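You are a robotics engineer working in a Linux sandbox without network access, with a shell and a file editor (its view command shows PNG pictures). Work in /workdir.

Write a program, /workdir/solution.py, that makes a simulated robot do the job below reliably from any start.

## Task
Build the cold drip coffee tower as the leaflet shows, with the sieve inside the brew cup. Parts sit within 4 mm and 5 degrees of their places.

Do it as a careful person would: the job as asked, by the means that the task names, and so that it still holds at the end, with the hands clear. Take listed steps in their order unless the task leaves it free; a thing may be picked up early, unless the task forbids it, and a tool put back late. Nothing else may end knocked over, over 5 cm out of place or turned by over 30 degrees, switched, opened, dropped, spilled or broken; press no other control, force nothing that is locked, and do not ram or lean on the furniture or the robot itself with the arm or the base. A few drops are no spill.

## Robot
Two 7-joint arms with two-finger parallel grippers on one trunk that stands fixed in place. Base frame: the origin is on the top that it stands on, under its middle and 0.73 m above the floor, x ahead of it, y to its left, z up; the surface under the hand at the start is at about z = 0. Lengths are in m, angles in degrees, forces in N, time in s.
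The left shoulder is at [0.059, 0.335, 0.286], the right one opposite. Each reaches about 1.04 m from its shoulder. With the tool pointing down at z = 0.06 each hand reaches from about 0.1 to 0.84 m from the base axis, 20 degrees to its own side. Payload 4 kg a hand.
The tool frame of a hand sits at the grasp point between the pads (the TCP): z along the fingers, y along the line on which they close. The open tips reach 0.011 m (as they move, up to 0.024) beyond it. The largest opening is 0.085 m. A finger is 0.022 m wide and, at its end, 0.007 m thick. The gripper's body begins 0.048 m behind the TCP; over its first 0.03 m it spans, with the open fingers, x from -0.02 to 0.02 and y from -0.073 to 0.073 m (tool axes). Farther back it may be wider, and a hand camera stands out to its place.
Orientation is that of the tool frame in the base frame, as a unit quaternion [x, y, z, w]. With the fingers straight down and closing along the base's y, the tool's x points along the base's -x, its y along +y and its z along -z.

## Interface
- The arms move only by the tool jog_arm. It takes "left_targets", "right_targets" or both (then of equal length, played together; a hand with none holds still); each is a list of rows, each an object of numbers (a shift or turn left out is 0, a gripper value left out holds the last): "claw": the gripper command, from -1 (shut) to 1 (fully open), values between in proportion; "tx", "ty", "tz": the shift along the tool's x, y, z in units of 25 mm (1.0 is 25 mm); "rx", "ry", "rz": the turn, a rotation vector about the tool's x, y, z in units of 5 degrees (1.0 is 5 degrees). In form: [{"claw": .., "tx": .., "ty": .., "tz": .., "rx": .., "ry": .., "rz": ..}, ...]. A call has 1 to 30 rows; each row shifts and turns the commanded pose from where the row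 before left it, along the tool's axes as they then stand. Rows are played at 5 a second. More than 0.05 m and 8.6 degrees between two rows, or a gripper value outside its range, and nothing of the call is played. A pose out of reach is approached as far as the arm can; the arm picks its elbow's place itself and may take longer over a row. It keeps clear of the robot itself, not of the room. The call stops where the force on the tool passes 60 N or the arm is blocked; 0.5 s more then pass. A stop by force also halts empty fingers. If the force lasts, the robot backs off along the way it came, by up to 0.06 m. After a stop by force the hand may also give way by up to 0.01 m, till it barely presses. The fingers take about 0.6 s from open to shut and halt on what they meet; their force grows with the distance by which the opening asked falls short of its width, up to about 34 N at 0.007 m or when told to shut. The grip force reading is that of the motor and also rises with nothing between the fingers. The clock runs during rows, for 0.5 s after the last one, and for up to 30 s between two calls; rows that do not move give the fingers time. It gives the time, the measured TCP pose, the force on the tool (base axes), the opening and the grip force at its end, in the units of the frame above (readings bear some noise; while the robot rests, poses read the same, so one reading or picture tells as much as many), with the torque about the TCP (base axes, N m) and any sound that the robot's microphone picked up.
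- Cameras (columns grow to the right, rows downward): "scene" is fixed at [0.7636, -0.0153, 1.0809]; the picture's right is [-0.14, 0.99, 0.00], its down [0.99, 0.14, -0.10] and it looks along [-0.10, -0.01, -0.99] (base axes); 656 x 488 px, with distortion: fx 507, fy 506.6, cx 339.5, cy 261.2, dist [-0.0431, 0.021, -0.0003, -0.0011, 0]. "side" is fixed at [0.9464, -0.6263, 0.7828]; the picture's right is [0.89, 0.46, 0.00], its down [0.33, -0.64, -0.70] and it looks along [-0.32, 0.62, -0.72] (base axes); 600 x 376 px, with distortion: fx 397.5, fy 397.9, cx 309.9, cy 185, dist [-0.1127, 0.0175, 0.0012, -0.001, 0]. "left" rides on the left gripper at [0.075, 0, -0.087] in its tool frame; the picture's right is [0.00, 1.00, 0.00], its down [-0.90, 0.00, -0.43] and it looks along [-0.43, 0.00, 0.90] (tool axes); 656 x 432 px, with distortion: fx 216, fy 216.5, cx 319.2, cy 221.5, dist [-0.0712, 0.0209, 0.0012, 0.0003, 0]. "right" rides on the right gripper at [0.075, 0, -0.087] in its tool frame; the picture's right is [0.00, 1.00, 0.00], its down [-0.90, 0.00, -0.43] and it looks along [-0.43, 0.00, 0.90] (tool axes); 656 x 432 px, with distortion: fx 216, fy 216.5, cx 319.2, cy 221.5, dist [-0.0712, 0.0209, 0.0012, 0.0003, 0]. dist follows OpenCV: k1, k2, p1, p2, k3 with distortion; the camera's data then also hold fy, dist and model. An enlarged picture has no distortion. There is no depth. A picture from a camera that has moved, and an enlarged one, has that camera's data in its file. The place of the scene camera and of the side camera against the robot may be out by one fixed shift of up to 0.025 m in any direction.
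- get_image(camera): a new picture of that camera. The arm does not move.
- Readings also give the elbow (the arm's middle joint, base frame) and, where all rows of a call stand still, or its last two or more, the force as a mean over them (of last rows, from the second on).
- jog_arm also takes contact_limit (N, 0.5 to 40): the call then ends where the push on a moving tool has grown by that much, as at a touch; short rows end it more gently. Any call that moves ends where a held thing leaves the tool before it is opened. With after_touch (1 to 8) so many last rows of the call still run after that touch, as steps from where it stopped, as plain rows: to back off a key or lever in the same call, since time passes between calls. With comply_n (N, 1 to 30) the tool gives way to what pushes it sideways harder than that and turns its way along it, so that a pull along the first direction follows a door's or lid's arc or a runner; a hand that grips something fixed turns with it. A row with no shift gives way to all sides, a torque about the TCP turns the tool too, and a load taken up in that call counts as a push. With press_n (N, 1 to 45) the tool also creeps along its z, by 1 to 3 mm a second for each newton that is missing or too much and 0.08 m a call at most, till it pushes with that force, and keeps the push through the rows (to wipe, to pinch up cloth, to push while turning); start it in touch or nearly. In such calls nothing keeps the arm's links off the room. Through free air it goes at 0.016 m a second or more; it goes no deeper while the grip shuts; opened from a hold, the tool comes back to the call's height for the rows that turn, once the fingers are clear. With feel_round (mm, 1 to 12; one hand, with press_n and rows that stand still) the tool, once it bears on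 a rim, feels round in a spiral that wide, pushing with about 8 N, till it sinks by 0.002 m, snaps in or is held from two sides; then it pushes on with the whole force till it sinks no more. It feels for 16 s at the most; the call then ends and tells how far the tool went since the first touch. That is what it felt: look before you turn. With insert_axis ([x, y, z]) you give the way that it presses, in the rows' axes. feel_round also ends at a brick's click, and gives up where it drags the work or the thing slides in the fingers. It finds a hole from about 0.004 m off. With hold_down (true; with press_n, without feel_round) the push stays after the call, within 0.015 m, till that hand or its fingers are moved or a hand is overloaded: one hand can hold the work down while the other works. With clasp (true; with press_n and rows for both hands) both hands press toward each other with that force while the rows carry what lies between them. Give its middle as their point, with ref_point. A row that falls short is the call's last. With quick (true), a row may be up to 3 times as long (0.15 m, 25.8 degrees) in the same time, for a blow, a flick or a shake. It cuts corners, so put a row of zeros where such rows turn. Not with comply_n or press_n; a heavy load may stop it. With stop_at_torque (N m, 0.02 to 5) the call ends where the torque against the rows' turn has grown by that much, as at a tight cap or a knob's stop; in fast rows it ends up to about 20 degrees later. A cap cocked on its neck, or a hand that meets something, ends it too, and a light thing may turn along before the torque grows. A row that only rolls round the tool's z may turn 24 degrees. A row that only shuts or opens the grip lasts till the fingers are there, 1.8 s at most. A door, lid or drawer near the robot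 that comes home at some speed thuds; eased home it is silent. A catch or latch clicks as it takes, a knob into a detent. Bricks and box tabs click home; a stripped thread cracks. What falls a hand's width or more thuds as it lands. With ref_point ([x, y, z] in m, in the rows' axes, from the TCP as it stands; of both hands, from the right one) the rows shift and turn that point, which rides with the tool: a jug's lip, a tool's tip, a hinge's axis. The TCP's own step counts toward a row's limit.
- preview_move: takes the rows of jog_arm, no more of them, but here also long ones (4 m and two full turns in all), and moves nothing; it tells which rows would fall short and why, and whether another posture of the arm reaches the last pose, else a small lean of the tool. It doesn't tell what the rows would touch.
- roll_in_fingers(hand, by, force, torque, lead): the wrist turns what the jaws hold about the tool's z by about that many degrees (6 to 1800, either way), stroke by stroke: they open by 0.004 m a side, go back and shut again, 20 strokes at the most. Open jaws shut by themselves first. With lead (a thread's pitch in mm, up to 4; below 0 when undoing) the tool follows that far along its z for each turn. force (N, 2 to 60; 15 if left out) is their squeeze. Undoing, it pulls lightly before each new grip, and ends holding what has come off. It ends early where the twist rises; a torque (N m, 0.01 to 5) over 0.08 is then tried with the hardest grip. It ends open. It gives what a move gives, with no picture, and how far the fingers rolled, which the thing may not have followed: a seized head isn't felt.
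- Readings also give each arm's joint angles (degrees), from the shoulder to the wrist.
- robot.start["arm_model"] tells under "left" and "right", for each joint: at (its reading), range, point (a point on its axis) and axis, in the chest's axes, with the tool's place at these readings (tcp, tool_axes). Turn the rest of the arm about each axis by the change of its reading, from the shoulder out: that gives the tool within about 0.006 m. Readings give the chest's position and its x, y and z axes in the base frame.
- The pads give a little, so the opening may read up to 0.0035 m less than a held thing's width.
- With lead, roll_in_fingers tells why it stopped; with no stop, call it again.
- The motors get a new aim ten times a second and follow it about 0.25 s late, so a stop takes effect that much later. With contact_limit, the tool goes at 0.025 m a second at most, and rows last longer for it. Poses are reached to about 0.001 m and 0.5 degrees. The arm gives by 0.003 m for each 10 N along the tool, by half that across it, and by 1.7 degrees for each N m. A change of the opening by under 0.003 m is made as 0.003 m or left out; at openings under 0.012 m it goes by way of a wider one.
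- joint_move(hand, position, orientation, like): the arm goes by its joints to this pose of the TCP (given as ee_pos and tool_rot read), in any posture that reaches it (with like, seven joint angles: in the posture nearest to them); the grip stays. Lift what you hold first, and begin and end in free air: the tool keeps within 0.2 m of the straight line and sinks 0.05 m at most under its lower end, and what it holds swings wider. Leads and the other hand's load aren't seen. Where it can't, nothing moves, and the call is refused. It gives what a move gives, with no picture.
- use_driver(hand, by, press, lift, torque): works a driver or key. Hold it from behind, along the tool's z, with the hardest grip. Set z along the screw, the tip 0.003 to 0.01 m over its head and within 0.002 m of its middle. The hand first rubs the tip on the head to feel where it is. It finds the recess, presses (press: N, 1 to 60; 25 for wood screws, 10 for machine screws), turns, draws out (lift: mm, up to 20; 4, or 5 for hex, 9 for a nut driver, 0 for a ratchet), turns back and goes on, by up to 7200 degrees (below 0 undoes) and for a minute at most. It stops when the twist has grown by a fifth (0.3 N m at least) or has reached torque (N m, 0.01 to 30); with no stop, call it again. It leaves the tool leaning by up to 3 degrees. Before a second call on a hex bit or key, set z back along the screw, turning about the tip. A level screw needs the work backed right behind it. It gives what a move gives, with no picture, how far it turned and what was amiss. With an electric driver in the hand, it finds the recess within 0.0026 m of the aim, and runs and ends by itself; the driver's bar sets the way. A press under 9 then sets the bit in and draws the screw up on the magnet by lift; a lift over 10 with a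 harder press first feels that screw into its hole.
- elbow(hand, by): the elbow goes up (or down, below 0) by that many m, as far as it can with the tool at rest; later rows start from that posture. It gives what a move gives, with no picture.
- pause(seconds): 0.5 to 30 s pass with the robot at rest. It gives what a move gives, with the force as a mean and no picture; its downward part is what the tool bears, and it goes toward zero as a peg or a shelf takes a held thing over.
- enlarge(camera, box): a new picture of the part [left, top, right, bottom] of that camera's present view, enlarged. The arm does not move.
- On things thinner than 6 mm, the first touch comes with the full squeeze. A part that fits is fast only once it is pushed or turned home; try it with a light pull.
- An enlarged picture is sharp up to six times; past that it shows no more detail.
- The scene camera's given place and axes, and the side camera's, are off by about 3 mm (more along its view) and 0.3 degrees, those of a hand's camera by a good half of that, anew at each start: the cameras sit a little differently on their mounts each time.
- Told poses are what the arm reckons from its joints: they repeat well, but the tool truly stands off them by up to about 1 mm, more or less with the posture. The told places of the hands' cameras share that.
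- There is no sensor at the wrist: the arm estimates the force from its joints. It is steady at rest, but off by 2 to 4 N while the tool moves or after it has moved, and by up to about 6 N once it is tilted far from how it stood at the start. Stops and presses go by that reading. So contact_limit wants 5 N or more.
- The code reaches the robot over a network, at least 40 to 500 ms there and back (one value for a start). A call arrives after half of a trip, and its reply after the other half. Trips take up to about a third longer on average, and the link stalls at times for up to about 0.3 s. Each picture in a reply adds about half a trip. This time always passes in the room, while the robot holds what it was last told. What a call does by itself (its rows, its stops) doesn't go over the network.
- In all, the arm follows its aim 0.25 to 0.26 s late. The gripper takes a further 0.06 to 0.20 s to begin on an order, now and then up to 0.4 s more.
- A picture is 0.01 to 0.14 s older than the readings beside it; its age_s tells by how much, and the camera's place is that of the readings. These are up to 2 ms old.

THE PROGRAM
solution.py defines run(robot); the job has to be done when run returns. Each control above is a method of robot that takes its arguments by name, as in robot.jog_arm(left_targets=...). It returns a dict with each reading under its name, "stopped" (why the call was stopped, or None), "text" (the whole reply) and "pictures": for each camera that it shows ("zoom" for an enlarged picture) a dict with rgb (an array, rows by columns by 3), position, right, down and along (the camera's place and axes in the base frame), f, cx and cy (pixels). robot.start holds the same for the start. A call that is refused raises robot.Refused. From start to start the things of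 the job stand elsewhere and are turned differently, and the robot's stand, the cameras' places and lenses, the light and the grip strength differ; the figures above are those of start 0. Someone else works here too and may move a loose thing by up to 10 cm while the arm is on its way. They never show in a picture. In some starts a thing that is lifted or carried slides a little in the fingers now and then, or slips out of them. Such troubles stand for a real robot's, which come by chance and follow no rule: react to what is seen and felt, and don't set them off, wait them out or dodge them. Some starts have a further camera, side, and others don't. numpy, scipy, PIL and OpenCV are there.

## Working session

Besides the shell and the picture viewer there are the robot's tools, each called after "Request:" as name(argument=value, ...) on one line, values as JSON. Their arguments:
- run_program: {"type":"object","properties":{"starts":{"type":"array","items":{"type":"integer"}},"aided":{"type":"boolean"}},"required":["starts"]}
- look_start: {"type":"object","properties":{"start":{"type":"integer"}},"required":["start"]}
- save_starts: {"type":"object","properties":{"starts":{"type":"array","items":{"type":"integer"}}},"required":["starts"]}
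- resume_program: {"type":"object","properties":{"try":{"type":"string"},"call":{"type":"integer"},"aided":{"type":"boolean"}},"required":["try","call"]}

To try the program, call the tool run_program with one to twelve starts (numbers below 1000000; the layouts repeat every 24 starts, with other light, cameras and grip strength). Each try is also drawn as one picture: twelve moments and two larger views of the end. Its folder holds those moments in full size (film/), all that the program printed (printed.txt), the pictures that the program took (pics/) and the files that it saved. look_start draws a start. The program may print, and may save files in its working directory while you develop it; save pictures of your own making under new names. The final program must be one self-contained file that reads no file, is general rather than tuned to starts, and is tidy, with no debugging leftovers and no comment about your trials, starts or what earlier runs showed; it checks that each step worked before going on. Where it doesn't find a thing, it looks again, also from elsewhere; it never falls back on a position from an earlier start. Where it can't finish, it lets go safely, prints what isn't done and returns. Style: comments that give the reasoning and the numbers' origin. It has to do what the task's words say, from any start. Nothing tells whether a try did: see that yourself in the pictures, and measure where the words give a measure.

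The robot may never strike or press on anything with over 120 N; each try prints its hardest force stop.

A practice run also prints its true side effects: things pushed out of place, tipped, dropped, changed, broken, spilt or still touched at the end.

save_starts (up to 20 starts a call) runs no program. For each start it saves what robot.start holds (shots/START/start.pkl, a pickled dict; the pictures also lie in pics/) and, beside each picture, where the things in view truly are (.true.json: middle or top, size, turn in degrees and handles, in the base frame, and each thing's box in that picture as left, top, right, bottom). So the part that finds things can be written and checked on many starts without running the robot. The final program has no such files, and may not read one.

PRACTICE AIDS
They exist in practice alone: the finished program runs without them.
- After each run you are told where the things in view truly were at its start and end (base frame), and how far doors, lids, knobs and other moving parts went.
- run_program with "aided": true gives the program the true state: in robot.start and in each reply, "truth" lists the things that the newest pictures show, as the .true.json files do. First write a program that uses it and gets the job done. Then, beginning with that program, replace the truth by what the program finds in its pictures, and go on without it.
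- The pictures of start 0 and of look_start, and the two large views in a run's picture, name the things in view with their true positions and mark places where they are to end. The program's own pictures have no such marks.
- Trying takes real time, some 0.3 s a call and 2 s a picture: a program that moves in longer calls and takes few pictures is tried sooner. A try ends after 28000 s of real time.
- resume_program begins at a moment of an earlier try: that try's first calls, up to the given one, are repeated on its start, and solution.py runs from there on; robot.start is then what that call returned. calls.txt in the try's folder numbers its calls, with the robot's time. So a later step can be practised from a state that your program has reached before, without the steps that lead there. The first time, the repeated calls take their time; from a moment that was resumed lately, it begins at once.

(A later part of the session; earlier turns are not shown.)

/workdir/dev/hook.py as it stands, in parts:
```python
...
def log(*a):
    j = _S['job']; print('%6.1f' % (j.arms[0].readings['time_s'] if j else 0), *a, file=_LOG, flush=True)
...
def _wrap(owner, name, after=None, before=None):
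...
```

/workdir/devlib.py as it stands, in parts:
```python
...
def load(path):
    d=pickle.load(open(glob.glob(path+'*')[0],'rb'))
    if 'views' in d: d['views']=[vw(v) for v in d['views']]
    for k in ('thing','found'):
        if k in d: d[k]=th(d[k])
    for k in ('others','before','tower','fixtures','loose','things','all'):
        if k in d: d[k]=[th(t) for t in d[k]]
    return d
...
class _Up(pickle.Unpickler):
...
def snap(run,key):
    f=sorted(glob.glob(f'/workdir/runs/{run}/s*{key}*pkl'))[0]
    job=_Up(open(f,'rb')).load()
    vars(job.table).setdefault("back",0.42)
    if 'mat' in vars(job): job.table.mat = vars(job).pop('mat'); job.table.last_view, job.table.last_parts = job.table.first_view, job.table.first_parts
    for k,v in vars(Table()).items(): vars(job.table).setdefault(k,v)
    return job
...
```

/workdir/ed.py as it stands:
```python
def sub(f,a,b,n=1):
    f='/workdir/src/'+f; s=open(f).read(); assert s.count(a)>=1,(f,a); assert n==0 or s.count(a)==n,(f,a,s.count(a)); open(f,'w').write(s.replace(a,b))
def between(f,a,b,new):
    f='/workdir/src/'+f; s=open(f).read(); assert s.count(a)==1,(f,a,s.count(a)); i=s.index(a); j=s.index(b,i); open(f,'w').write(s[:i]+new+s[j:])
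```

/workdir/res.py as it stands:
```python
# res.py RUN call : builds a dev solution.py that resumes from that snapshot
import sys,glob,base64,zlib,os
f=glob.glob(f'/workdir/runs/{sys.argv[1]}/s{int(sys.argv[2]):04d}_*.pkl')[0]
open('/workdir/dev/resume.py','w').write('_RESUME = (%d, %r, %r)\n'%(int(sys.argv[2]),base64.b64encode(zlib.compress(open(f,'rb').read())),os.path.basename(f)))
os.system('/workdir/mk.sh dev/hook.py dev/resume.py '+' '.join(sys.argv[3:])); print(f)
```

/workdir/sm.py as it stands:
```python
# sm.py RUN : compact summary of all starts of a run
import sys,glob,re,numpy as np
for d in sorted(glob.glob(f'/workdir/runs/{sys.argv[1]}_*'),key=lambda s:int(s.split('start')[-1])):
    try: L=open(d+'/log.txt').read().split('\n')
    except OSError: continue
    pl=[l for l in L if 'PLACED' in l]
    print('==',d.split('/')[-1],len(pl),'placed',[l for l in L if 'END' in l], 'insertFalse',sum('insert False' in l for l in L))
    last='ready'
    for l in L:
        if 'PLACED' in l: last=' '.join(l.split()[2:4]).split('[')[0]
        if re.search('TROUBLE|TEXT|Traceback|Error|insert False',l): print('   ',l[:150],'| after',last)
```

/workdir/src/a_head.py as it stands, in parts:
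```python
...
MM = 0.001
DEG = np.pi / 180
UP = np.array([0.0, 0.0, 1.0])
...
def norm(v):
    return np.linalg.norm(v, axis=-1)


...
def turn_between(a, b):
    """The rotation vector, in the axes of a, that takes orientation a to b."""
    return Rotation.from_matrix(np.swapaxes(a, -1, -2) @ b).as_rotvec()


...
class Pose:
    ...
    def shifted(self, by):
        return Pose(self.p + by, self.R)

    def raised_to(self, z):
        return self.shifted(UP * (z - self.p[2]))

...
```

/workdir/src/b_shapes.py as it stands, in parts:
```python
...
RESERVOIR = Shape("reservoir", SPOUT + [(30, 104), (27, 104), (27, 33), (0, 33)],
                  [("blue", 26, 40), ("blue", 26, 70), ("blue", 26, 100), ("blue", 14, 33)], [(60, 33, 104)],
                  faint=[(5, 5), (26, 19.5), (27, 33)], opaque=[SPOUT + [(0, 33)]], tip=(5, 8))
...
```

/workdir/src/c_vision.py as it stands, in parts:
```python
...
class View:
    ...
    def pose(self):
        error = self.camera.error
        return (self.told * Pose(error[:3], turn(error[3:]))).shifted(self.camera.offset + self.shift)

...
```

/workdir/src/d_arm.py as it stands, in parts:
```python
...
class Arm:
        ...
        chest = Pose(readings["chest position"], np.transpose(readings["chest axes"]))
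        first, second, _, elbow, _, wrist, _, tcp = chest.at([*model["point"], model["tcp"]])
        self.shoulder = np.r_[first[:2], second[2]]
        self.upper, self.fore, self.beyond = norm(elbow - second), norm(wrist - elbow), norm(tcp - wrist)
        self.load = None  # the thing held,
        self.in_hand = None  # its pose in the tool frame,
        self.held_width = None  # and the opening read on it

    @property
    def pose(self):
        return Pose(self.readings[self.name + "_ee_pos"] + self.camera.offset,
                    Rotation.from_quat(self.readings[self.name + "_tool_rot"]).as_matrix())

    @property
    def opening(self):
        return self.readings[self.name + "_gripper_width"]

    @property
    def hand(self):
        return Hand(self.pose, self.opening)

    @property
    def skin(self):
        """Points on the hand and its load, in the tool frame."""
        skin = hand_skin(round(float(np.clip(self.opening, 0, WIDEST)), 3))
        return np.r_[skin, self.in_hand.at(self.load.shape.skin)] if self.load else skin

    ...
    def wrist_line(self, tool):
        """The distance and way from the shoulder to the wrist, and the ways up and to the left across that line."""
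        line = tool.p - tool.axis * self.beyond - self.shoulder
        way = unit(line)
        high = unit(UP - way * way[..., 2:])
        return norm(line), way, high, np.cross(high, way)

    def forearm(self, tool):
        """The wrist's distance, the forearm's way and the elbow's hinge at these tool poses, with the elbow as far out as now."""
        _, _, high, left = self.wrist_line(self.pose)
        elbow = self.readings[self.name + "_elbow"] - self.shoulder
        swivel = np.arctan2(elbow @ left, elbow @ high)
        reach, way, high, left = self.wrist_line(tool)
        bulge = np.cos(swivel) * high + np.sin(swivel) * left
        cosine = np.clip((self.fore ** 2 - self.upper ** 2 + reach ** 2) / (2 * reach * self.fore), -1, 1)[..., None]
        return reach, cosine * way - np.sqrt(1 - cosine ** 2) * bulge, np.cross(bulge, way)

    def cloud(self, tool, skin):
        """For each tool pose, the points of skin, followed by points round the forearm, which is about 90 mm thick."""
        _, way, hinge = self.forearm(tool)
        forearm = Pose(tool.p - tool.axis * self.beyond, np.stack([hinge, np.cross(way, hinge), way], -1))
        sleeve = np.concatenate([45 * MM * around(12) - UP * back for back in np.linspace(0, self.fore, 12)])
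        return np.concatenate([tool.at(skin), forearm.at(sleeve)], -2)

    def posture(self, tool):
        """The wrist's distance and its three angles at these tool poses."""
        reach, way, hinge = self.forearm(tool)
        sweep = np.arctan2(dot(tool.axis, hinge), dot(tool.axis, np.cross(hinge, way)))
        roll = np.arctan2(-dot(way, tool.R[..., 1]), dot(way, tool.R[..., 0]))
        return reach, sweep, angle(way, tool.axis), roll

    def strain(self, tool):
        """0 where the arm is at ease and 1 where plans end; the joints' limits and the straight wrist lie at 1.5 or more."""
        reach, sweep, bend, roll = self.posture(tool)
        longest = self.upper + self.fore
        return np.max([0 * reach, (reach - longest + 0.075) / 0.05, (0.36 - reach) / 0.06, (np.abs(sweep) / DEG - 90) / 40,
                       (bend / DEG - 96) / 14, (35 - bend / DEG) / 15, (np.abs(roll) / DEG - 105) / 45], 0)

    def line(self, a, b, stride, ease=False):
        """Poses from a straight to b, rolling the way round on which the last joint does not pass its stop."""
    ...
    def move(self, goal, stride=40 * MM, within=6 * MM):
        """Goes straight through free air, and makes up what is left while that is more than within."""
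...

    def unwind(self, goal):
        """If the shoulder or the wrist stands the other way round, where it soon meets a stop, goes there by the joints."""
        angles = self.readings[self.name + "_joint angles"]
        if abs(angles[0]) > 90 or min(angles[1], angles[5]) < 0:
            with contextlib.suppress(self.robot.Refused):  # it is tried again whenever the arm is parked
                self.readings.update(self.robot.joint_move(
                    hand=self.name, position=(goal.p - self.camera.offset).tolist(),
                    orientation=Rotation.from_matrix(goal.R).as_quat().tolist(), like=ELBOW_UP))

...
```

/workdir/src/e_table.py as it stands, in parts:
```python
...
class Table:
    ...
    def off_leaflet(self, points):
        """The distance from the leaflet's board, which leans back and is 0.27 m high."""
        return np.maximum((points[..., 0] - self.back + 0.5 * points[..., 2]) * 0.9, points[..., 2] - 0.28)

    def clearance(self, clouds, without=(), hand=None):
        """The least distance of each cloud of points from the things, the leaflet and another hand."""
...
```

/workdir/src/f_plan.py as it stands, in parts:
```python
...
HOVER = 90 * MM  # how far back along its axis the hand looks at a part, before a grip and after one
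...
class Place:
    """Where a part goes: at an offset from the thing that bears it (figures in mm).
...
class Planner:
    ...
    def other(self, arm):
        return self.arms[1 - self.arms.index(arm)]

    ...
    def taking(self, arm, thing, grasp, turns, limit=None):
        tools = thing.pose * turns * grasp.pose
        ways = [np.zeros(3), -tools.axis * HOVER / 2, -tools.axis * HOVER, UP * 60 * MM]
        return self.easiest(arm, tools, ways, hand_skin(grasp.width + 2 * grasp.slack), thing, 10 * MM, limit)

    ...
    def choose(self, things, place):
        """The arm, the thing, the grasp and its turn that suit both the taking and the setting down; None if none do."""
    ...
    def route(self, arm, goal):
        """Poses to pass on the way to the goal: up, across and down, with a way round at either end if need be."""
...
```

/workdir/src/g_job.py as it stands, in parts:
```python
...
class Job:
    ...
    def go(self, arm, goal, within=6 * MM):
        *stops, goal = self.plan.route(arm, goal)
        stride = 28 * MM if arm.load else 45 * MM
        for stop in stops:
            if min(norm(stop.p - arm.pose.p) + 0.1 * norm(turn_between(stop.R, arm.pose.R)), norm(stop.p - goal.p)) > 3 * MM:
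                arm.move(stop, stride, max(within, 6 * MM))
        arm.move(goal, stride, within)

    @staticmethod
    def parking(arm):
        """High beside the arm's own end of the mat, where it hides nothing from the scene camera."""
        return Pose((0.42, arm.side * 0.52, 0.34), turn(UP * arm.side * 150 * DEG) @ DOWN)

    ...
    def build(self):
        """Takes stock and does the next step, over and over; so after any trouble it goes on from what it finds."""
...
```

Request:
run_program(starts=[179,131,134,135,136,138], aided=true)

```text
start 179: the program ran to its end; ended at 445 s after 258 calls; force stops 0; side effects: none; picture: runs/030_start179/film.png
truly, at the start (base frame, m): long post middle [0.695, -0.175, 0.085], turned 90.0 degrees; short post middle [0.695, 0.325, 0.058], turned 90.0 degrees; long post middle [0.695, -0.235, 0.085], turned 90.0 degrees; short post middle [0.695, 0.385, 0.058], turned 90.0 degrees; long post middle [0.695, -0.295, 0.085], turned 90.0 degrees; short post middle [0.695, 0.445, 0.058], turned 90.0 degrees; wooden ring middle [0.525, -0.245, 0.023], turned 90.0 degrees; wooden ring middle [0.525, 0.395, 0.023], turned 90.0 degrees; small carafe middle [0.484, -0.116, 0.049], turned -99.0 degrees; steel brew cup middle [0.617, -0.114, 0.038], turned 4.0 degrees; coffee sieve middle [0.712, -0.127, 0.03], turned -95.0 degrees; white drip dish middle [0.624, 0.231, 0.019], turned -167.0 degrees; blue water reservoir middle [0.577, 0.182, 0.037], turned -115.0 degrees; reservoir lid middle [0.71, 0.261, 0.018], turned 0.0 degrees; brass valve rod middle [0.704, 0.126, 0.057], turned 90.0 degrees; tower base middle [0.55, 0.075, 0.021], turned 90.0 degrees
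truly, at the end (base frame, m): long post middle [0.695, -0.175, 0.085], turned 90.0 degrees; short post middle [0.695, 0.325, 0.058], turned 90.0 degrees; long post middle [0.695, -0.235, 0.085], turned 90.0 degrees; short post middle [0.695, 0.385, 0.058], turned 90.0 degrees; long post middle [0.695, -0.295, 0.085], turned 90.0 degrees; short post middle [0.695, 0.445, 0.058], turned 90.0 degrees; wooden ring middle [0.525, -0.245, 0.023], turned 90.0 degrees; wooden ring middle [0.525, 0.395, 0.023], turned 90.0 degrees; small carafe middle [0.551, 0.073, 0.069], turned -105.0 degrees; steel brew cup middle [0.617, -0.114, 0.038], turned 4.0 degrees; coffee sieve middle [0.712, -0.127, 0.03], turned -95.0 degrees; white drip dish middle [0.624, 0.231, 0.019], turned -167.0 degrees; blue water reservoir middle [0.48, 0.238, 0.061], turned -49.0 degrees; reservoir lid middle [0.71, 0.261, 0.018], turned 0.0 degrees; brass valve rod middle [0.704, 0.126, 0.057], turned 90.0 degrees; tower base middle [0.55, 0.075, 0.021], turned 90.0 degrees
Trouble: the reservoir could not be taken as it lay.
Trouble: the reservoir looks different each time.
Trouble: the reservoir looks different each time.
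Trouble: the reservoir looks different each time.
Trouble: the left arm has no clear way to [0.42 0.52 0.34].
Trouble: the left arm has no clear way to [0.42 0.52 0.34].
Trouble: the left arm has no clear way to [0.42 0.52 0.34].
Trouble: the left arm has no clear way to [0.42 0.52 0.34].
Trouble: the left arm has no clear way to [0.42 0.52 0.34].
Trouble: the left arm has no clear way to [0.42 0.52 0.34].
Trouble: the left arm has no clear way to [0.42 0.52 0.34].
Trouble: the left arm has no clear way to [0.42 0.52 0.34].
Trouble: the left arm has no clear way to [0.42 0.52 0.34].
Trouble: the left arm has no clear way to [0.42 0.52 0.34].
Trouble: the left arm has no clear way to [0.42 0.52 0.34].
Not in place: long post, long post, long post, ring, cup, sieve, dish, short post, short post, short post, ring, reservoir, lid, rod.

start 131: the program ran to its end; ended at 1117 s after 734 calls; force stops 0; side effects: none; picture: runs/030_start131/film.png
truly, at the start (base frame, m): long post middle [0.695, -0.175, 0.085], turned 90.0 degrees; short post middle [0.695, 0.325, 0.058], turned 90.0 degrees; long post middle [0.695, -0.235, 0.085], turned 90.0 degrees; short post middle [0.695, 0.385, 0.058], turned 90.0 degrees; long post middle [0.695, -0.295, 0.085], turned 90.0 degrees; short post middle [0.695, 0.445, 0.058], turned 90.0 degrees; wooden ring middle [0.525, -0.245, 0.023], turned 90.0 degrees; wooden ring middle [0.525, 0.395, 0.023], turned 90.0 degrees; small carafe middle [0.484, -0.116, 0.049], turned -99.0 degrees; steel brew cup middle [0.617, -0.114, 0.038], turned 4.0 degrees; coffee sieve middle [0.712, -0.127, 0.03], turned -95.0 degrees; white drip dish middle [0.624, 0.231, 0.019], turned -168.0 degrees; blue water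 reservoir middle [0.578, 0.182, 0.037], turned -116.0 degrees; reservoir lid middle [0.71, 0.261, 0.018], turned 0.0 degrees; brass valve rod middle [0.704, 0.126, 0.057], turned 90.0 degrees; coffee tower leaflet middle [0.236, -0.038, 0.133], turned 76.0 degrees
truly, at the end (base frame, m): long post middle [0.58, 0.127, 0.09], turned 121.0 degrees; short post middle [0.49, 0.075, 0.202], turned 53.0 degrees; long post middle [0.58, 0.022, 0.09], turned 83.0 degrees; short post middle [0.58, 0.127, 0.202], turned 83.0 degrees; long post middle [0.49, 0.074, 0.09], turned 129.0 degrees; short post middle [0.58, 0.022, 0.202], turned 68.0 degrees; wooden ring middle [0.55, 0.075, 0.242], turned -30.0 degrees; wooden ring middle [0.55, 0.074, 0.148], turned -30.0 degrees; small carafe middle [0.55, 0.076, 0.069], turned -83.0 degrees; steel brew cup middle [0.549, 0.075, 0.15], turned 27.0 degrees; coffee sieve middle [0.549, 0.076, 0.146], turned -63.0 degrees; white drip dish middle [0.55, 0.075, 0.184], turned 170.0 degrees; blue water reservoir middle [0.549, 0.074, 0.269], turned -123.0 degrees; reservoir lid middle [0.55, 0.075, 0.324], turned -14.0 degrees; brass valve rod middle [0.55, 0.074, 0.302], turned 120.0 degrees
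The tower is built.

start 134: the program ran to its end; ended at 1038 s after 699 calls; force stops 0; side effects: none; picture: runs/030_start134/film.png
truly, at the start (base frame, m): long post middle [0.695, -0.175, 0.085], turned 90.0 degrees; short post middle [0.695, 0.325, 0.058], turned 90.0 degrees; long post middle [0.695, -0.235, 0.085], turned 90.0 degrees; short post middle [0.695, 0.385, 0.058], turned 90.0 degrees; long post middle [0.695, -0.295, 0.085], turned 90.0 degrees; short post middle [0.695, 0.445, 0.058], turned 90.0 degrees; wooden ring middle [0.525, -0.245, 0.023], turned 90.0 degrees; wooden ring middle [0.525, 0.395, 0.023], turned 90.0 degrees; small carafe middle [0.463, -0.112, 0.049], turned 143.0 degrees; steel brew cup middle [0.61, -0.091, 0.038], turned 8.0 degrees; coffee sieve middle [0.719, 0.013, 0.03], turned -130.0 degrees; white drip dish middle [0.613, 0.266, 0.019], turned 90.0 degrees; blue water reservoir middle [0.48, 0.24, 0.061], turned 90.0 degrees; reservoir lid middle [0.713, 0.19, 0.018], turned 44.0 degrees; brass valve rod middle [0.704, 0.126, 0.057], turned 90.0 degrees; tower base middle [0.55, 0.075, 0.021], turned 90.0 degrees
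truly, at the end (base frame, m): long post middle [0.49, 0.075, 0.09], turned 120.0 degrees; short post middle [0.58, 0.126, 0.202], turned 83.0 degrees; long post middle [0.58, 0.126, 0.09], turned 105.0 degrees; short post middle [0.579, 0.023, 0.202], turned 22.0 degrees; long post middle [0.58, 0.023, 0.09], turned 105.0 degrees; short post middle [0.49, 0.076, 0.202], turned 60.0 degrees; wooden ring middle [0.55, 0.075, 0.242], turned -30.0 degrees; wooden ring middle [0.55, 0.075, 0.148], turned -30.0 degrees; small carafe middle [0.549, 0.075, 0.069], turned 157.0 degrees; steel brew cup middle [0.551, 0.075, 0.15], turned 23.0 degrees; coffee sieve middle [0.55, 0.075, 0.146], turned -127.0 degrees; white drip dish middle [0.55, 0.075, 0.184], turned 75.0 degrees; blue water reservoir middle [0.549, 0.075, 0.269], turned 45.0 degrees; reservoir lid middle [0.55, 0.075, 0.324], turned -16.0 degrees; brass valve rod middle [0.55, 0.075, 0.302], turned 127.0 degrees
The tower is built.

start 135: the program ran to its end; ended at 1031 s after 696 calls; force stops 0; side effects: none; picture: runs/030_start135/film.png
truly, at the start (base frame, m): long post middle [0.695, -0.225, 0.085], turned 90.0 degrees; short post middle [0.695, 0.275, 0.058], turned 90.0 degrees; long post middle [0.695, -0.285, 0.085], turned 90.0 degrees; short post middle [0.695, 0.335, 0.058], turned 90.0 degrees; long post middle [0.695, -0.345, 0.085], turned 90.0 degrees; short post middle [0.695, 0.395, 0.058], turned 90.0 degrees; wooden ring middle [0.525, -0.295, 0.023], turned 90.0 degrees; wooden ring middle [0.525, 0.345, 0.023], turned 90.0 degrees; small carafe middle [0.462, -0.169, 0.049], turned -80.0 degrees; steel brew cup middle [0.59, -0.14, 0.038], turned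 90.0 degrees; coffee sieve middle [0.73, -0.079, 0.03], turned -59.0 degrees; white drip dish middle [0.589, 0.174, 0.019], turned 50.0 degrees; blue water reservoir middle [0.48, 0.19, 0.061], turned 90.0 degrees; reservoir lid middle [0.729, 0.203, 0.018], turned 118.0 degrees; brass valve rod middle [0.704, 0.076, 0.057], turned 90.0 degrees; coffee tower leaflet middle [0.269, -0.137, 0.133], turned 93.0 degrees
truly, at the end (base frame, m): long post middle [0.49, 0.025, 0.09], turned 112.0 degrees; short post middle [0.58, -0.027, 0.202], turned 90.0 degrees; long post middle [0.58, 0.077, 0.09], turned 97.0 degrees; short post middle [0.58, 0.077, 0.202], turned 82.0 degrees; long post middle [0.58, -0.027, 0.09], turned 149.0 degrees; short post middle [0.49, 0.025, 0.202], turned 46.0 degrees; wooden ring middle [0.55, 0.025, 0.242], turned 90.0 degrees; wooden ring middle [0.55, 0.024, 0.148], turned -30.0 degrees; small carafe middle [0.55, 0.025, 0.069], turned -58.0 degrees; steel brew cup middle [0.551, 0.025, 0.15], turned 105.0 degrees; coffee sieve middle [0.552, 0.025, 0.146], turned -157.0 degrees; white drip dish middle [0.551, 0.026, 0.184], turned 51.0 degrees; blue water reservoir middle [0.55, 0.025, 0.269], turned 112.0 degrees; reservoir lid middle [0.55, 0.026, 0.324], turned 105.0 degrees; brass valve rod middle [0.55, 0.026, 0.302], turned 105.0 degrees
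The tower is built.

start 136: the program ran to its end; ended at 1170 s after 697 calls; force stops 0; side effects: none; picture: runs/030_start136/film.png
truly, at the start (base frame, m): long post middle [0.695, -0.275, 0.085], turned 90.0 degrees; short post middle [0.695, 0.225, 0.058], turned 90.0 degrees; long post middle [0.695, -0.335, 0.085], turned 90.0 degrees; short post middle [0.695, 0.285, 0.058], turned 90.0 degrees; long post middle [0.695, -0.395, 0.085], turned 90.0 degrees; short post middle [0.695, 0.345, 0.058], turned 90.0 degrees; wooden ring middle [0.525, -0.345, 0.023], turned 90.0 degrees; wooden ring middle [0.525, 0.295, 0.023], turned 90.0 degrees; small carafe middle [0.46, -0.207, 0.049], turned -172.0 degrees; steel brew cup middle [0.59, -0.19, 0.038], turned 90.0 degrees; coffee sieve middle [0.728, -0.052, 0.03], turned -92.0 degrees; white drip dish middle [0.567, 0.154, 0.019], turned 3.0 degrees; blue water reservoir middle [0.48, 0.14, 0.061], turned 90.0 degrees; reservoir lid middle [0.713, 0.119, 0.018], turned 150.0 degrees; brass valve rod middle [0.704, 0.026, 0.057], turned 90.0 degrees; coffee tower leaflet middle [0.283, -0.223, 0.133], turned 84.0 degrees
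truly, at the end (base frame, m): long post middle [0.49, -0.025, 0.09], turned 113.0 degrees; short post middle [0.58, 0.028, 0.202], turned 44.0 degrees; long post middle [0.58, -0.077, 0.09], turned 142.0 degrees; short post middle [0.49, -0.025, 0.202], turned 68.0 degrees; long post middle [0.58, 0.027, 0.09], turned 128.0 degrees; short post middle [0.58, -0.077, 0.202], turned 82.0 degrees; wooden ring middle [0.55, -0.025, 0.148], turned 90.0 degrees; wooden ring middle [0.55, -0.025, 0.242], turned 91.0 degrees; small carafe middle [0.55, -0.025, 0.069], turned -151.0 degrees; steel brew cup middle [0.55, -0.025, 0.15], turned 105.0 degrees; coffee sieve middle [0.55, -0.024, 0.146], turned -85.0 degrees; white drip dish middle [0.55, -0.024, 0.184], turned -12.0 degrees; blue water reservoir middle [0.55, -0.024, 0.269], turned 39.0 degrees; reservoir lid middle [0.55, -0.023, 0.324], turned 158.0 degrees; brass valve rod middle [0.55, -0.023, 0.302], turned 128.0 degrees; coffee tower leaflet middle [0.283, -0.223, 0.133], turned 84.0 degrees
The tower is built.

start 138: the program ran to its end; ended at 1035 s after 687 calls; force stops 0; side effects: none; picture: runs/030_start138/film.png
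truly, at the start (base frame, m): long post middle [0.695, -0.275, 0.085], turned 90.0 degrees; short post middle [0.695, 0.225, 0.058], turned 90.0 degrees; long post middle [0.695, -0.335, 0.085], turned 90.0 degrees; short post middle [0.695, 0.285, 0.058], turned 90.0 degrees; long post middle [0.695, -0.395, 0.085], turned 90.0 degrees; short post middle [0.695, 0.345, 0.058], turned 90.0 degrees; wooden ring middle [0.525, -0.345, 0.023], turned 90.0 degrees; wooden ring middle [0.525, 0.295, 0.023], turned 90.0 degrees; small carafe middle [0.514, -0.173, 0.049], turned 140.0 degrees; steel brew cup middle [0.624, -0.21, 0.038], turned -80.0 degrees; coffee sieve middle [0.733, -0.169, 0.03], turned 116.0 degrees; white drip dish middle [0.578, 0.114, 0.019], turned -87.0 degrees; blue water reservoir middle [0.48, 0.14, 0.061], turned 90.0 degrees; reservoir lid middle [0.735, -0.032, 0.018], turned -80.0 degrees; brass valve rod middle [0.704, 0.026, 0.057], turned 90.0 degrees; tower base middle [0.55, -0.025, 0.021], turned 90.0 degrees
truly, at the end (base frame, m): long post middle [0.58, 0.026, 0.09], turned 119.0 degrees; short post middle [0.581, -0.077, 0.202], turned 30.0 degrees; long post middle [0.58, -0.078, 0.09], turned 83.0 degrees; short post middle [0.489, -0.026, 0.202], turned 60.0 degrees; long post middle [0.49, -0.026, 0.09], turned 128.0 degrees; short post middle [0.58, 0.026, 0.202], turned 90.0 degrees; wooden ring middle [0.55, -0.026, 0.242], turned -29.0 degrees; wooden ring middle [0.55, -0.025, 0.148], turned -30.0 degrees; small carafe middle [0.55, -0.026, 0.069], turned 154.0 degrees; steel brew cup middle [0.55, -0.026, 0.15], turned -57.0 degrees; coffee sieve middle [0.549, -0.027, 0.146], turned 146.0 degrees; white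 drip dish middle [0.549, -0.026, 0.184], turned -56.0 degrees; blue water reservoir middle [0.549, -0.026, 0.269], turned 38.0 degrees; reservoir lid middle [0.548, -0.026, 0.324], turned -124.0 degrees; brass valve rod middle [0.548, -0.026, 0.302], turned 128.0 degrees; coffee tower leaflet middle [0.275, -0.211, 0.133], turned 88.0 degrees
The tower is built.
```

```bash
cd /workdir; python sm.py 030 | cut -c1-150 | uniq -f1 | head -30; grep -v "confirm\|SNAP" runs/030_start179/log.txt | awk '$1>150' | grep -v "locate" | cut -c1-170 | uniq | head -70; ls runs/030_start179/s0*
```

```text
== 030_start131 15 placed ['1116.9 END real 1599 rss 449 MB'] insertFalse 0
== 030_start134 15 placed ['1038.1 END real 1463 rss 449 MB'] insertFalse 0
== 030_start135 15 placed ['1031.4 END real 1495 rss 447 MB'] insertFalse 0
== 030_start136 15 placed ['1170.1 END real 1648 rss 449 MB'] insertFalse 0
      15.9 TEXT UNWIND right [121.9, -30.4, 75.2, 99.0, 29.4, 89.6, 130.8] [-25.8, 13.0, 2.9, 85.4, -0.7, 81.5, 58.5] [ 0.42 -0.52  0.34] time_s: 15.9
== 030_start138 15 placed ['1034.5 END real 1525 rss 452 MB'] insertFalse 0
== 030_start179 1 placed [' 444.6 END real 558 rss 474 MB'] insertFalse 0
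     164.8 TROUBLE the reservoir could not be taken as it lay | after ready
     210.7 TROUBLE the reservoir looks different each time | after ready
     428.4 TROUBLE the left arm has no clear way to [0.42 0.52 0.34] | after carafe 
 159.0   feel left left 0.5 F [-1.   0.9 -1.4] j [  12   56   44   96  -81   68 -113] 
 160.1   grip left 66.3 -> 66.3 0.0
 164.8 TROUBLE the reservoir could not be taken as it lay
 180.2   inspected stand [479.5 239.5  10. ] tilt 1.9 0.55
 180.2   VERIFY True stand [479.5 239.5  10. ] tilt 1.9
 180.2 CHOOSE ('left', 'reservoir [688.8 301.6  38. ] tilt 89.8', 'tilt 60', array([-10.48,   0.  ,  92.51]), 'slack', 0.008, 'cost 5.60') 0.9s
 182.7   grip left 76.0 -> 76.4 0.1
 187.8   inspected reservoir [689.3 302.6  37.7] tilt 90.0 0.67
 187.8 CHOOSE ('left', 'reservoir [689.3 302.6  37.7] tilt 90.0', 'tilt 60', array([-10.48,   0.  ,  98.51]), 'slack', 0.008, 'cost 5.50') 0.8s
 192.3   grip left 76.0 -> 76.4 0.0
 201.2   inspected reservoir [689.1 302.5  37.7] tilt 90.0 0.70
 201.2 CHOOSE ('left', 'reservoir [689.1 302.5  37.7] tilt 90.0', 'tilt 60', array([-3.48,  0.  , 89.51]), 'slack', 0.008, 'cost 4.86') 0.7s
 205.8   grip left 76.0 -> 76.4 0.0
 210.7   inspected reservoir [689.  302.6  37.7] tilt 90.0 0.66
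 210.7 CHOOSE ('left', 'reservoir [689.  302.6  37.7] tilt 90.0', 'tilt 60', array([ -3.48,   0.  , 101.51]), 'slack', 0.008, 'cost 5.73') 0.9s
 210.7 TROUBLE the reservoir looks different each time
 225.5   inspected stand [479.5 239.5   9.7] tilt 2.1 0.58
 225.5   VERIFY True stand [479.5 239.5   9.7] tilt 2.1
 225.5 CHOOSE ('left', 'reservoir [689.  302.6  37.7] tilt 90.0', 'tilt 60', array([ -3.48,   0.  , 101.51]), 'slack', 0.008, 'cost 5.73') 1.0s
 227.8   grip left 76.0 -> 76.4 0.0
 232.8   inspected reservoir [688.9 302.7  37.7] tilt 90.0 0.65
 232.8 CHOOSE ('left', 'reservoir [688.9 302.7  37.7] tilt 90.0', 'tilt 60', array([-3.48,  0.  , 89.51]), 'slack', 0.008, 'cost 4.86') 0.7s
 237.1   grip left 76.0 -> 76.4 0.0
 241.8   inspected reservoir [689.1 302.5  37.7] tilt 90.0 0.66
 241.8 CHOOSE ('left', 'reservoir [689.1 302.5  37.7] tilt 90.0', 'tilt 60', array([ -3.48,   0.  , 101.51]), 'slack', 0.008, 'cost 5.73') 1.0s
 246.4   grip left 76.0 -> 76.4 0.0
 250.9   inspected reservoir [688.8 302.7  37.7] tilt 90.0 0.64
 250.9 CHOOSE ('left', 'reservoir [688.8 302.7  37.7] tilt 90.0', 'tilt 60', array([-3.48,  0.  , 89.51]), 'slack', 0.008, 'cost 4.86') 0.8s
 250.9 TROUBLE the reservoir looks different each time
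 265.5   inspected stand [479.6 239.7   9.6] tilt 0.8 0.55
 265.5   VERIFY True stand [479.6 239.7   9.6] tilt 0.8
 265.5 CHOOSE ('left', 'reservoir [688.8 302.7  37.7] tilt 90.0', 'tilt 60', array([-10.48,   0.  ,  98.51]), 'slack', 0.008, 'cost 5.50') 0.9s
 267.8   grip left 76.0 -> 76.4 0.1
 272.7   inspected reservoir [689.1 302.6  37.7] tilt 90.0 0.66
 272.7 CHOOSE ('left', 'reservoir [689.1 302.6  37.7] tilt 90.0', 'tilt 60', array([-10.48,   0.  ,  64.01]), 'slack', 0.008, 'cost 6.07') 0.8s
 276.4   grip left 76.0 -> 76.4 0.1
 281.0   inspected reservoir [689.2 303.   37.7] tilt 90.0 0.70
 281.0 CHOOSE ('left', 'reservoir [689.2 303.   37.7] tilt 90.0', 'tilt 60', array([-10.48,   0.  ,  98.51]), 'slack', 0.008, 'cost 5.50') 1.0s
 284.8   grip left 76.0 -> 76.4 0.1
 289.2   inspected reservoir [689.1 302.5  37.7] tilt 90.0 0.65
 289.2 CHOOSE ('left', 'reservoir [689.1 302.5  37.7] tilt 90.0', 'tilt 60', array([-10.48,   0.  ,  76.01]), 'slack', 0.008, 'cost 5.87') 1.2s
 289.2 TROUBLE the reservoir looks different each time
 301.5     move left [0.43 0.29 0.18] err 2.1 mm 0.48 deg j [-51  32 -71 117  34  46  10] pred [34 47  9] strain 0.00
 303.6   inspected stand [479.5 239.8   9.8] tilt 1.0 0.55
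 303.6   VERIFY True stand [479.5 239.8   9.8] tilt 1.0
 303.6 CHOOSE ('left', 'reservoir [689.1 302.5  37.7] tilt 90.0', 'tilt 60', array([-10.48,   0.  ,  76.01]), 'slack', 0.008, 'cost 5.87') 1.0s
 305.9   grip left 76.0 -> 76.4 0.1
 310.8   inspected reservoir [688.4 303.   37.1] tilt 88.6 0.70
 310.8 CHOOSE ('left', 'reservoir [688.4 303.   37.1] tilt 88.6', 'tilt 75', array([-3.88,  0.  , 94.54]), 'slack', 0.004, 'cost 7.45') 1.0s
 314.8   grip left 68.0 -> 68.4 0.1
 319.2   inspected reservoir [689.1 302.1  37.7] tilt 90.0 0.62
 328.5   feel left left 1.1 F [ 0.5 -1.5 -0.4] j [  0  46 -20 102  59  38 -60] 
 333.4   grip left 0.0 -> 59.7 34.6
 349.3   grip right 85.0 -> 85.1 0.1
 360.3   feel left left 0.5 F [0.2 1.3 2.5] j [-63  80 -56 106 -18  44 -54] 
 360.3   insert True miss 1.1
 362.1   grip left 67.7 -> 67.6 0.0
 366.8   LIKE sight reservoir 0.51 agr 0.53 marks [443, 397]
 379.2     move right [ 0.42 -0.52  0.34] err 3.9 mm 0.29 deg j [-33  14  -7  84   2  82  56] pred [ -3  82 -55] strain 0.00
 379.2 CHOOSE ('right', 'carafe [ 485.4 -114.2    7.7] tilt 0.0', 'tilt 0', array([ 0.  ,  0.  , 85.77]), 'slack', 0.008, 'cost 0.05') 0.3s
 383.2   grip right 62.0 -> 61.9 0.0
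 388.5   inspected carafe [ 483.1 -115.9    7.4] tilt 0.4 0.81
 394.4   feel right left 0.9 F [0.9 1.5 0.6] j [ 13  39 -21  97  18  48  18] 
 399.3   grip right 0.0 -> 45.6 34.6
 409.2     move left [0.45 0.28 0.19] err 2.3 mm 0.33 deg j [ -59  103 -102   86   30   86   74] pred [29 87 73] strain 0.00
 410.2   grip left 85.0 -> 85.1 0.0
 421.5   feel right left 0.5 F [ 1.9  1.3 -0.8] j [ 33  56 -17  55  15  71   5] 
 421.5   insert True miss 0.4
 423.7   grip right 53.6 -> 53.6 0.0
 428.4   LIKE sight carafe 0.79 agr 0.79 marks [320, 336]
runs/030_start179/s0033_ready.pkl
runs/030_start179/s0078_survey.pkl
runs/030_start179/s0109_survey.pkl
runs/030_start179/s0137_survey.pkl
runs/030_start179/s0162_survey.pkl
runs/030_start179/s0215_survey.pkl
runs/030_start179/s0257_step1.pkl
runs/030_start179/s0257_survey.pkl
```

```bash
cd /workdir && cat > t44.py <<'E'
from devlib import *
def swivel(arm):
    _, _, high, left = arm.wrist_line(arm.pose); e=arm.readings[arm.name+'_elbow']-arm.shoulder; return round(np.arctan2(e@left,e@high)/DEG)
job=snap('030_start179','0257_survey') if 0 else snap('030_start179',257); t=job.table; arm=job.arms[0]; P=job.plan
print(arm.pose.p, arm.pose.axis, arm.opening, arm.readings['left_joint angles'], arm.readings['left_elbow'], arm.strain(arm.pose), np.array(arm.posture(arm.pose))/[1,DEG,DEG,DEG],swivel(arm))
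goal=job.parking(arm); hand=P.other(arm).hand
print('goal',arm.strain(goal),np.array(arm.posture(goal))/[1,DEG,DEG,DEG])
for dz in (0,0.05,0.1,0.15,0.2):
    a=arm.pose.shifted(UP*dz); c=arm.cloud(a,arm.skin)
    leg=arm.line(a,goal.raised_to(max(goal.p[2],a.p[2])),0.025); cl=arm.cloud(leg,arm.skin)
    print(dz, round(float(arm.strain(a)),2), t.clearance(c,[],hand), 'leg strain',arm.strain(leg).max().round(2), t.clearance(cl,[],hand).min(), t.off_leaflet(cl).min(), cl[...,2].min())
import re
for run in sorted(glob.glob('runs/030_*')+glob.glob('runs/029_*')):
    out=[]
    for f in sorted(glob.glob(run+'/s0*.pkl')):
        j=_Up(open(f,'rb')).load() if 0 else snap(run[5:],int(f.split('/s0')[1][:3]))
        out.append('%d/%d'%(swivel(j.arms[0]),swivel(j.arms[1])))
    print(run[5:],' '.join(out))
E
python t44.py 2>&1 | cut -c1-260; grep -n -i "elbow" -r old/*.py old/src_026/*.py 2>/dev/null | grep -i "robot.elbow" | head
```

```text
[0.453  0.2796 0.1841] [-0.288  -0.9215 -0.2606] 0.0851 [-59.0, 102.5, -101.9, 85.9, 29.7, 86.1, 74.0] [0.2611, 0.6899, 0.2009] 0.0 [ 0.5366 28.6059 86.7613 72.978 ] 107
goal 2.169614112398524 [  0.5459  62.375  126.3746  -8.1054]
0 0.0 -0.07263735961817586 leg strain 2.17 -0.07263735961817586 -0.07263735961817586 0.14782760716234064
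0.05 0.0 -0.05225348177095228 leg strain 2.17 -0.05225348177095228 -0.05225348177095228 0.18975501791913665
0.1 0.0 -0.031742840796569874 leg strain 2.17 -0.031742840796569874 -0.031742840796569874 0.22313589140692455
0.15 0.0 -0.006340485448907091 leg strain 2.17 -0.006340485448907091 -0.006340485448907091 0.25757082256244485
0.2 0.0 0.017126334722936898 leg strain 2.43 0.017126334722936898 0.017126334722936898 0.29267752226354377
029_start130 3/-5 5/-20 7/-16 5/-15 2/-11 14/4 4/-4 3/-1 3/-9 -2/-12 9/-3 1/-8 -2/-4 -13/-13 5/-21 -10/7 -17/-2
029_start133 1/-4 14/-8 6/-12 4/-16 -4/-12 16/-2 3/-9 -11/-6 6/-1 -8/3 -4/2 -13/3 -7/-2 -5/11 -20/1 -26/0 -23/-1
029_start137 -9/-1 -14/-13 -22/-8 -12/-7 -22/-4 -19/0 -14/9 -6/2 -17/4 -16/8 -27/10 -30/8 -25/10 8/-2 -27/-2 -28/0
029_start144 -8/-4 -17/-6 -12/-11 -15/-5 -11/-6 -20/-2 -5/-2 -6/-1 -5/3 -11/4 -12/8 -19/12 -22/8 -37/7 11/-5 -30/0 -28/0
029_start148 0/-3 13/8 6/10 3/10 -4/17 3/23 3/25 3/26 1/24 5/19 4/10 -6/10 15/14 1/9 -6/18 -5/10 -13/27 -23/3 16/22 -24/0
029_start155 -4/-1 -25/-1 -13/-48 1/-40 -6/-52 -7/-56 0/-56 4/-31 -1/-58 0/-81 -3/-33 -5/-41 -14/-57 -16/-44 0/-58
030_start131 12/-1 23/-14 23/-6 21/-8 21/-3 35/2 15/-1 2/-2 38/-1 37/-1 33/1 31/1 29/11 29/-1 25/-1 18/-1
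030_start134 -3/-4 -6/-21 -6/-14 -6/-9 -14/-8 4/-1 -2/-5 -1/0 -1/-1 -4/2 -12/3 -13/2 -19/12 -33/9 -40/-1 -32/-1
030_start135 -2/3 -4/-8 -4/0 -4/3 -11/5 7/7 -1/11 29/-1 36/3 32/6 27/9 23/8 16/12 21/-3 17/-4 6/-5
030_start136 -6/6 -11/-1 -13/4 -9/5 -16/7 -8/22 -5/18 1/16 -1/16 -10/14 -16/19 -21/14 -34/14 -43/5 -43/3 -33/3
030_start138 -7/-1 -12/-11 -20/-5 -10/-5 -19/-1 -8/4 -4/3 -11/-16 -24/4 1/7 -7/10 -12/7 -18/15 -36/5 -8/7 -28/-18
030_start179 -8/-4 -34/-4 20/-4 -19/-4 1/-4 54/-20 107/-17 107/-17
```

```bash
cd /workdir && cat > t44.py <<'E'
from devlib import *
def swivel(arm):
    _, _, high, left = arm.wrist_line(arm.pose); e=arm.readings[arm.name+'_elbow']-arm.shoulder; return round(np.arctan2(e@left,e@high)/DEG)
for n in (109,137,162):
    job=snap('030_start179',n); t=job.table; arm=job.arms[0]; P=job.plan; P.whim=0
    thing=[x for x in t.loose if x.shape is RESERVOIR][0]
    print(swivel(arm),arm.pose.p,arm.pose.axis,arm.readings['left_joint angles'],'strain',arm.strain(arm.pose),np.array(arm.posture(arm.pose))/[1,DEG,DEG,DEG],'dn',arm.strain(arm.pose.shifted(arm.pose.axis*HOVER)), t.clearance(arm.cloud(arm.pose.shifted(arm.pose.axis*HOVER),arm.skin),[thing]),thing.pose.R[:,0])
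    a,th_,g,spin=P.choose([thing],Place(t.stand,(0,0,1),16)); tool=(thing.pose*spin*g.pose)[0]; print('   ',tool.axis,arm.strain(tool),t.clearance(arm.cloud(tool,arm.skin),[thing]),P.taking(arm,thing,g,spin))
E
python t44.py 2>&1 | cut -c1-330; grep "locate" runs/030_start179/log.txt | awk '$1>180 && $1<215' | cut -c1-130
```

```text
20 [0.554  0.3244 0.1154] [ 0.5005 -0.2256 -0.8358] [-36.1, 34.0, -34.6, 123.3, -9.7, -0.6, 16.7] strain 2.2466191877834523 [   0.3562  120.9747    1.3007 -114.2763] dn 2.008758434299524 0.007689149118959904 [0. 0. 1.]
    [ 0.5009  0.2222 -0.8365] 0.41573768132916944 0.007000000216066837 (np.float64(0.9737251975150325), np.int64(0))
-19 [0.5416 0.2826 0.1159] [ 0.4999  0.2232 -0.8368] [46.9, 32.5, 37.6, 124.8, 41.8, 3.8, -54.9] strain 2.0274009248315457 [  0.3583  53.3267   4.589  -66.6688] dn 1.8485953984257377 0.008500000461935997 [0. 0. 1.]
    [ 0.4999 -0.2243 -0.8365] 0.5320357941606829 0.008690699003636837 (np.float64(1.0811924689005428), np.int64(0))
1 [0.5461 0.2922 0.1254] [ 0.4999  0.1092 -0.8592] [12.6, 25.8, 0.6, 124.4, 84.0, 12.0, -90.5] strain 1.46711571147364 [  0.3551  84.7967  12.9933 -91.2406] dn 1.38763386875986 0.006493799388408661 [0. 0. 1.]
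    [ 0.501   0.3299 -0.8001] 0.34764515234267607 0.00950000062584877 (np.float64(0.568985544876026), np.int64(0))
 180.2   locate d010 stand [479.5 239.5  10. ] tilt 1.9 moved [0.28 0.06 2.29] 1.9deg agr [0.55 0.55] shifts [0. 0. 0.] [0. 0. 0.]
 187.8   locate d011 reservoir [689.2 302.8  38. ] tilt 89.7 moved [ 0. -0. -0.] 0.0deg agr [0.67 0.74] shifts [0. 0. 0.] [0. 0. 0
 187.8   locate d012 reservoir [689.3 302.6  37.7] tilt 90.0 moved [ 0.07 -0.17  0.  ] 0.0deg agr [0.63 0.72] shifts [0. 0. 0.] [0
 201.2   locate d013 reservoir [689.  302.5  37.8] tilt 89.8 moved [ 0.    0.   -0.01] 0.0deg agr [0.69 0.74] shifts [0. 0. 0.] [0
 201.2   locate d014 reservoir [689.1 302.5  37.7] tilt 90.0 moved [0.08 0.05 0.  ] 0.0deg agr [0.69 0.72] shifts [0. 0. 0.] [0. 0
 210.7   locate d015 reservoir [689.  302.7  38. ] tilt 89.7 moved [0. 0. 0.] 0.0deg agr [0.65 0.73] shifts [0. 0. 0.] [0. 0. 0.] 
 210.7   locate d016 reservoir [689.  302.6  37.7] tilt 90.0 moved [ 0.08 -0.11  0.  ] 0.0deg agr [0.61 0.71] shifts [0. 0. 0.] [0
```

```bash
cd /workdir && cat > e1.py <<'E'
from ed import *
between('d_arm.py','    def forearm(self, tool):','        bulge =','''    @property
    def swivel(self):
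        """How far the elbow is turned from its top about that line."""
        _, _, high, left = self.wrist_line(self.pose)
        elbow = self.readings[self.name + "_elbow"] - self.shoulder
        return np.arctan2(elbow @ left, elbow @ high)

    def forearm(self, tool):
        """The wrist's distance, the forearm's way and the elbow's hinge at these tool poses, with the present swivel."""
        reach, way, high, left = self.wrist_line(tool)
''')
sub('d_arm.py','bulge = np.cos(swivel) * high + np.sin(swivel) * left','bulge = np.cos(self.swivel) * high + np.sin(self.swivel) * left')
sub('d_arm.py','''    def unwind(self, goal):''','''    def raise_elbow(self):
        """The elbow drifts out as the hand is turned, till the wrist meets a stop or the forearm lies low over the mat."""
        if abs(self.swivel) > 12 * DEG:
            with contextlib.suppress(self.robot.Refused):  # plans then go by the elbow as it is
                self.readings.update(self.robot.elbow(hand=self.name, by=0.3))

    def unwind(self, goal):''')
sub('g_job.py','''        *stops, goal = self.plan.route(arm, goal)
''','''        arm.raise_elbow()
        *stops, goal = self.plan.route(arm, goal)
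''')
sub('g_job.py','''                arm.move(stop, stride, max(within, 6 * MM))
        arm.move(goal, stride, within)
''','''                arm.move(stop, stride, max(within, 6 * MM))
                arm.raise_elbow()
        arm.move(goal, stride, within)
        arm.raise_elbow()
''')
E
python e1.py; cat >> dev/hook.py <<'E'
_wrap(Arm, 'raise_elbow', lambda r, b, dt, self: abs(b[0]) > 12 * DEG and log('    ELBOW', self.name, '%.0f -> %.0f' % (b[0] / DEG, self.swivel / DEG), 'tool moved %.1f mm %.2f deg' % (norm(self.pose.p - b[1].p) * 1000, norm(turn_between(b[1].R, self.pose.R)) / DEG), 'dt %.1f' % (self.readings['time_s'] - b[2]), self.readings['text'].split('time_s')[0].strip()[:100]), lambda self: (self.swivel, self.pose, self.readings['time_s']))
E
cat dev/first.py; cat > dev/few.py <<'E'
def dev(job, robot):
    n = len(job.table.tower); old = job.steps_left
    job.steps_left = lambda: old() if len(job.table.tower) < n + 2 else 1 / 0
    try: job.build()
    except ZeroDivisionError: pass
_snap = lambda tag: None
E
python res.py 030_start179 109 dev/few.py
```

```text
STEPS = {1: STEPS[1]}
def dev(job, robot):
    job.build(); job.finish()
/workdir/runs/030_start179/s0109_survey.pkl
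```

Request:
resume_program(try="030_start179", call=109, aided=true)

```text
start 179: the program ran to its end; ended at 416 s after 139 calls; force stops 0; side effects: none; picture: runs/031_start179/film.png
truly, at the start (base frame, m): long post middle [0.695, -0.175, 0.085], turned 90.0 degrees; short post middle [0.695, 0.325, 0.058], turned 90.0 degrees; long post middle [0.695, -0.235, 0.085], turned 90.0 degrees; short post middle [0.695, 0.385, 0.058], turned 90.0 degrees; long post middle [0.695, -0.295, 0.085], turned 90.0 degrees; short post middle [0.695, 0.445, 0.058], turned 90.0 degrees; wooden ring middle [0.525, -0.245, 0.023], turned 90.0 degrees; wooden ring middle [0.525, 0.395, 0.023], turned 90.0 degrees; small carafe middle [0.484, -0.116, 0.049], turned -99.0 degrees; steel brew cup middle [0.617, -0.114, 0.038], turned 4.0 degrees; coffee sieve middle [0.712, -0.127, 0.03], turned -95.0 degrees; white drip dish middle [0.624, 0.231, 0.019], turned -167.0 degrees; blue water reservoir middle [0.577, 0.182, 0.037], turned -115.0 degrees; reservoir lid middle [0.71, 0.261, 0.018], turned 0.0 degrees; brass valve rod middle [0.704, 0.126, 0.057], turned 90.0 degrees; tower base middle [0.55, 0.075, 0.021], turned 90.0 degrees
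truly, at the end (base frame, m): long post middle [0.58, 0.022, 0.09], turned 75.0 degrees; short post middle [0.695, 0.325, 0.058], turned 90.0 degrees; long post middle [0.695, -0.235, 0.085], turned 90.0 degrees; short post middle [0.695, 0.385, 0.058], turned 90.0 degrees; long post middle [0.695, -0.295, 0.085], turned 90.0 degrees; short post middle [0.695, 0.445, 0.058], turned 90.0 degrees; wooden ring middle [0.525, -0.245, 0.023], turned 90.0 degrees; wooden ring middle [0.525, 0.395, 0.023], turned 90.0 degrees; small carafe middle [0.55, 0.074, 0.069], turned -114.0 degrees; steel brew cup middle [0.617, -0.114, 0.038], turned 4.0 degrees; coffee sieve middle [0.712, -0.127, 0.03], turned -95.0 degrees; white drip dish middle [0.624, 0.231, 0.019], turned -167.0 degrees; blue water reservoir middle [0.479, 0.241, 0.061], turned 124.0 degrees; reservoir lid middle [0.71, 0.261, 0.018], turned 0.0 degrees; brass valve rod middle [0.704, 0.126, 0.057], turned 90.0 degrees
```

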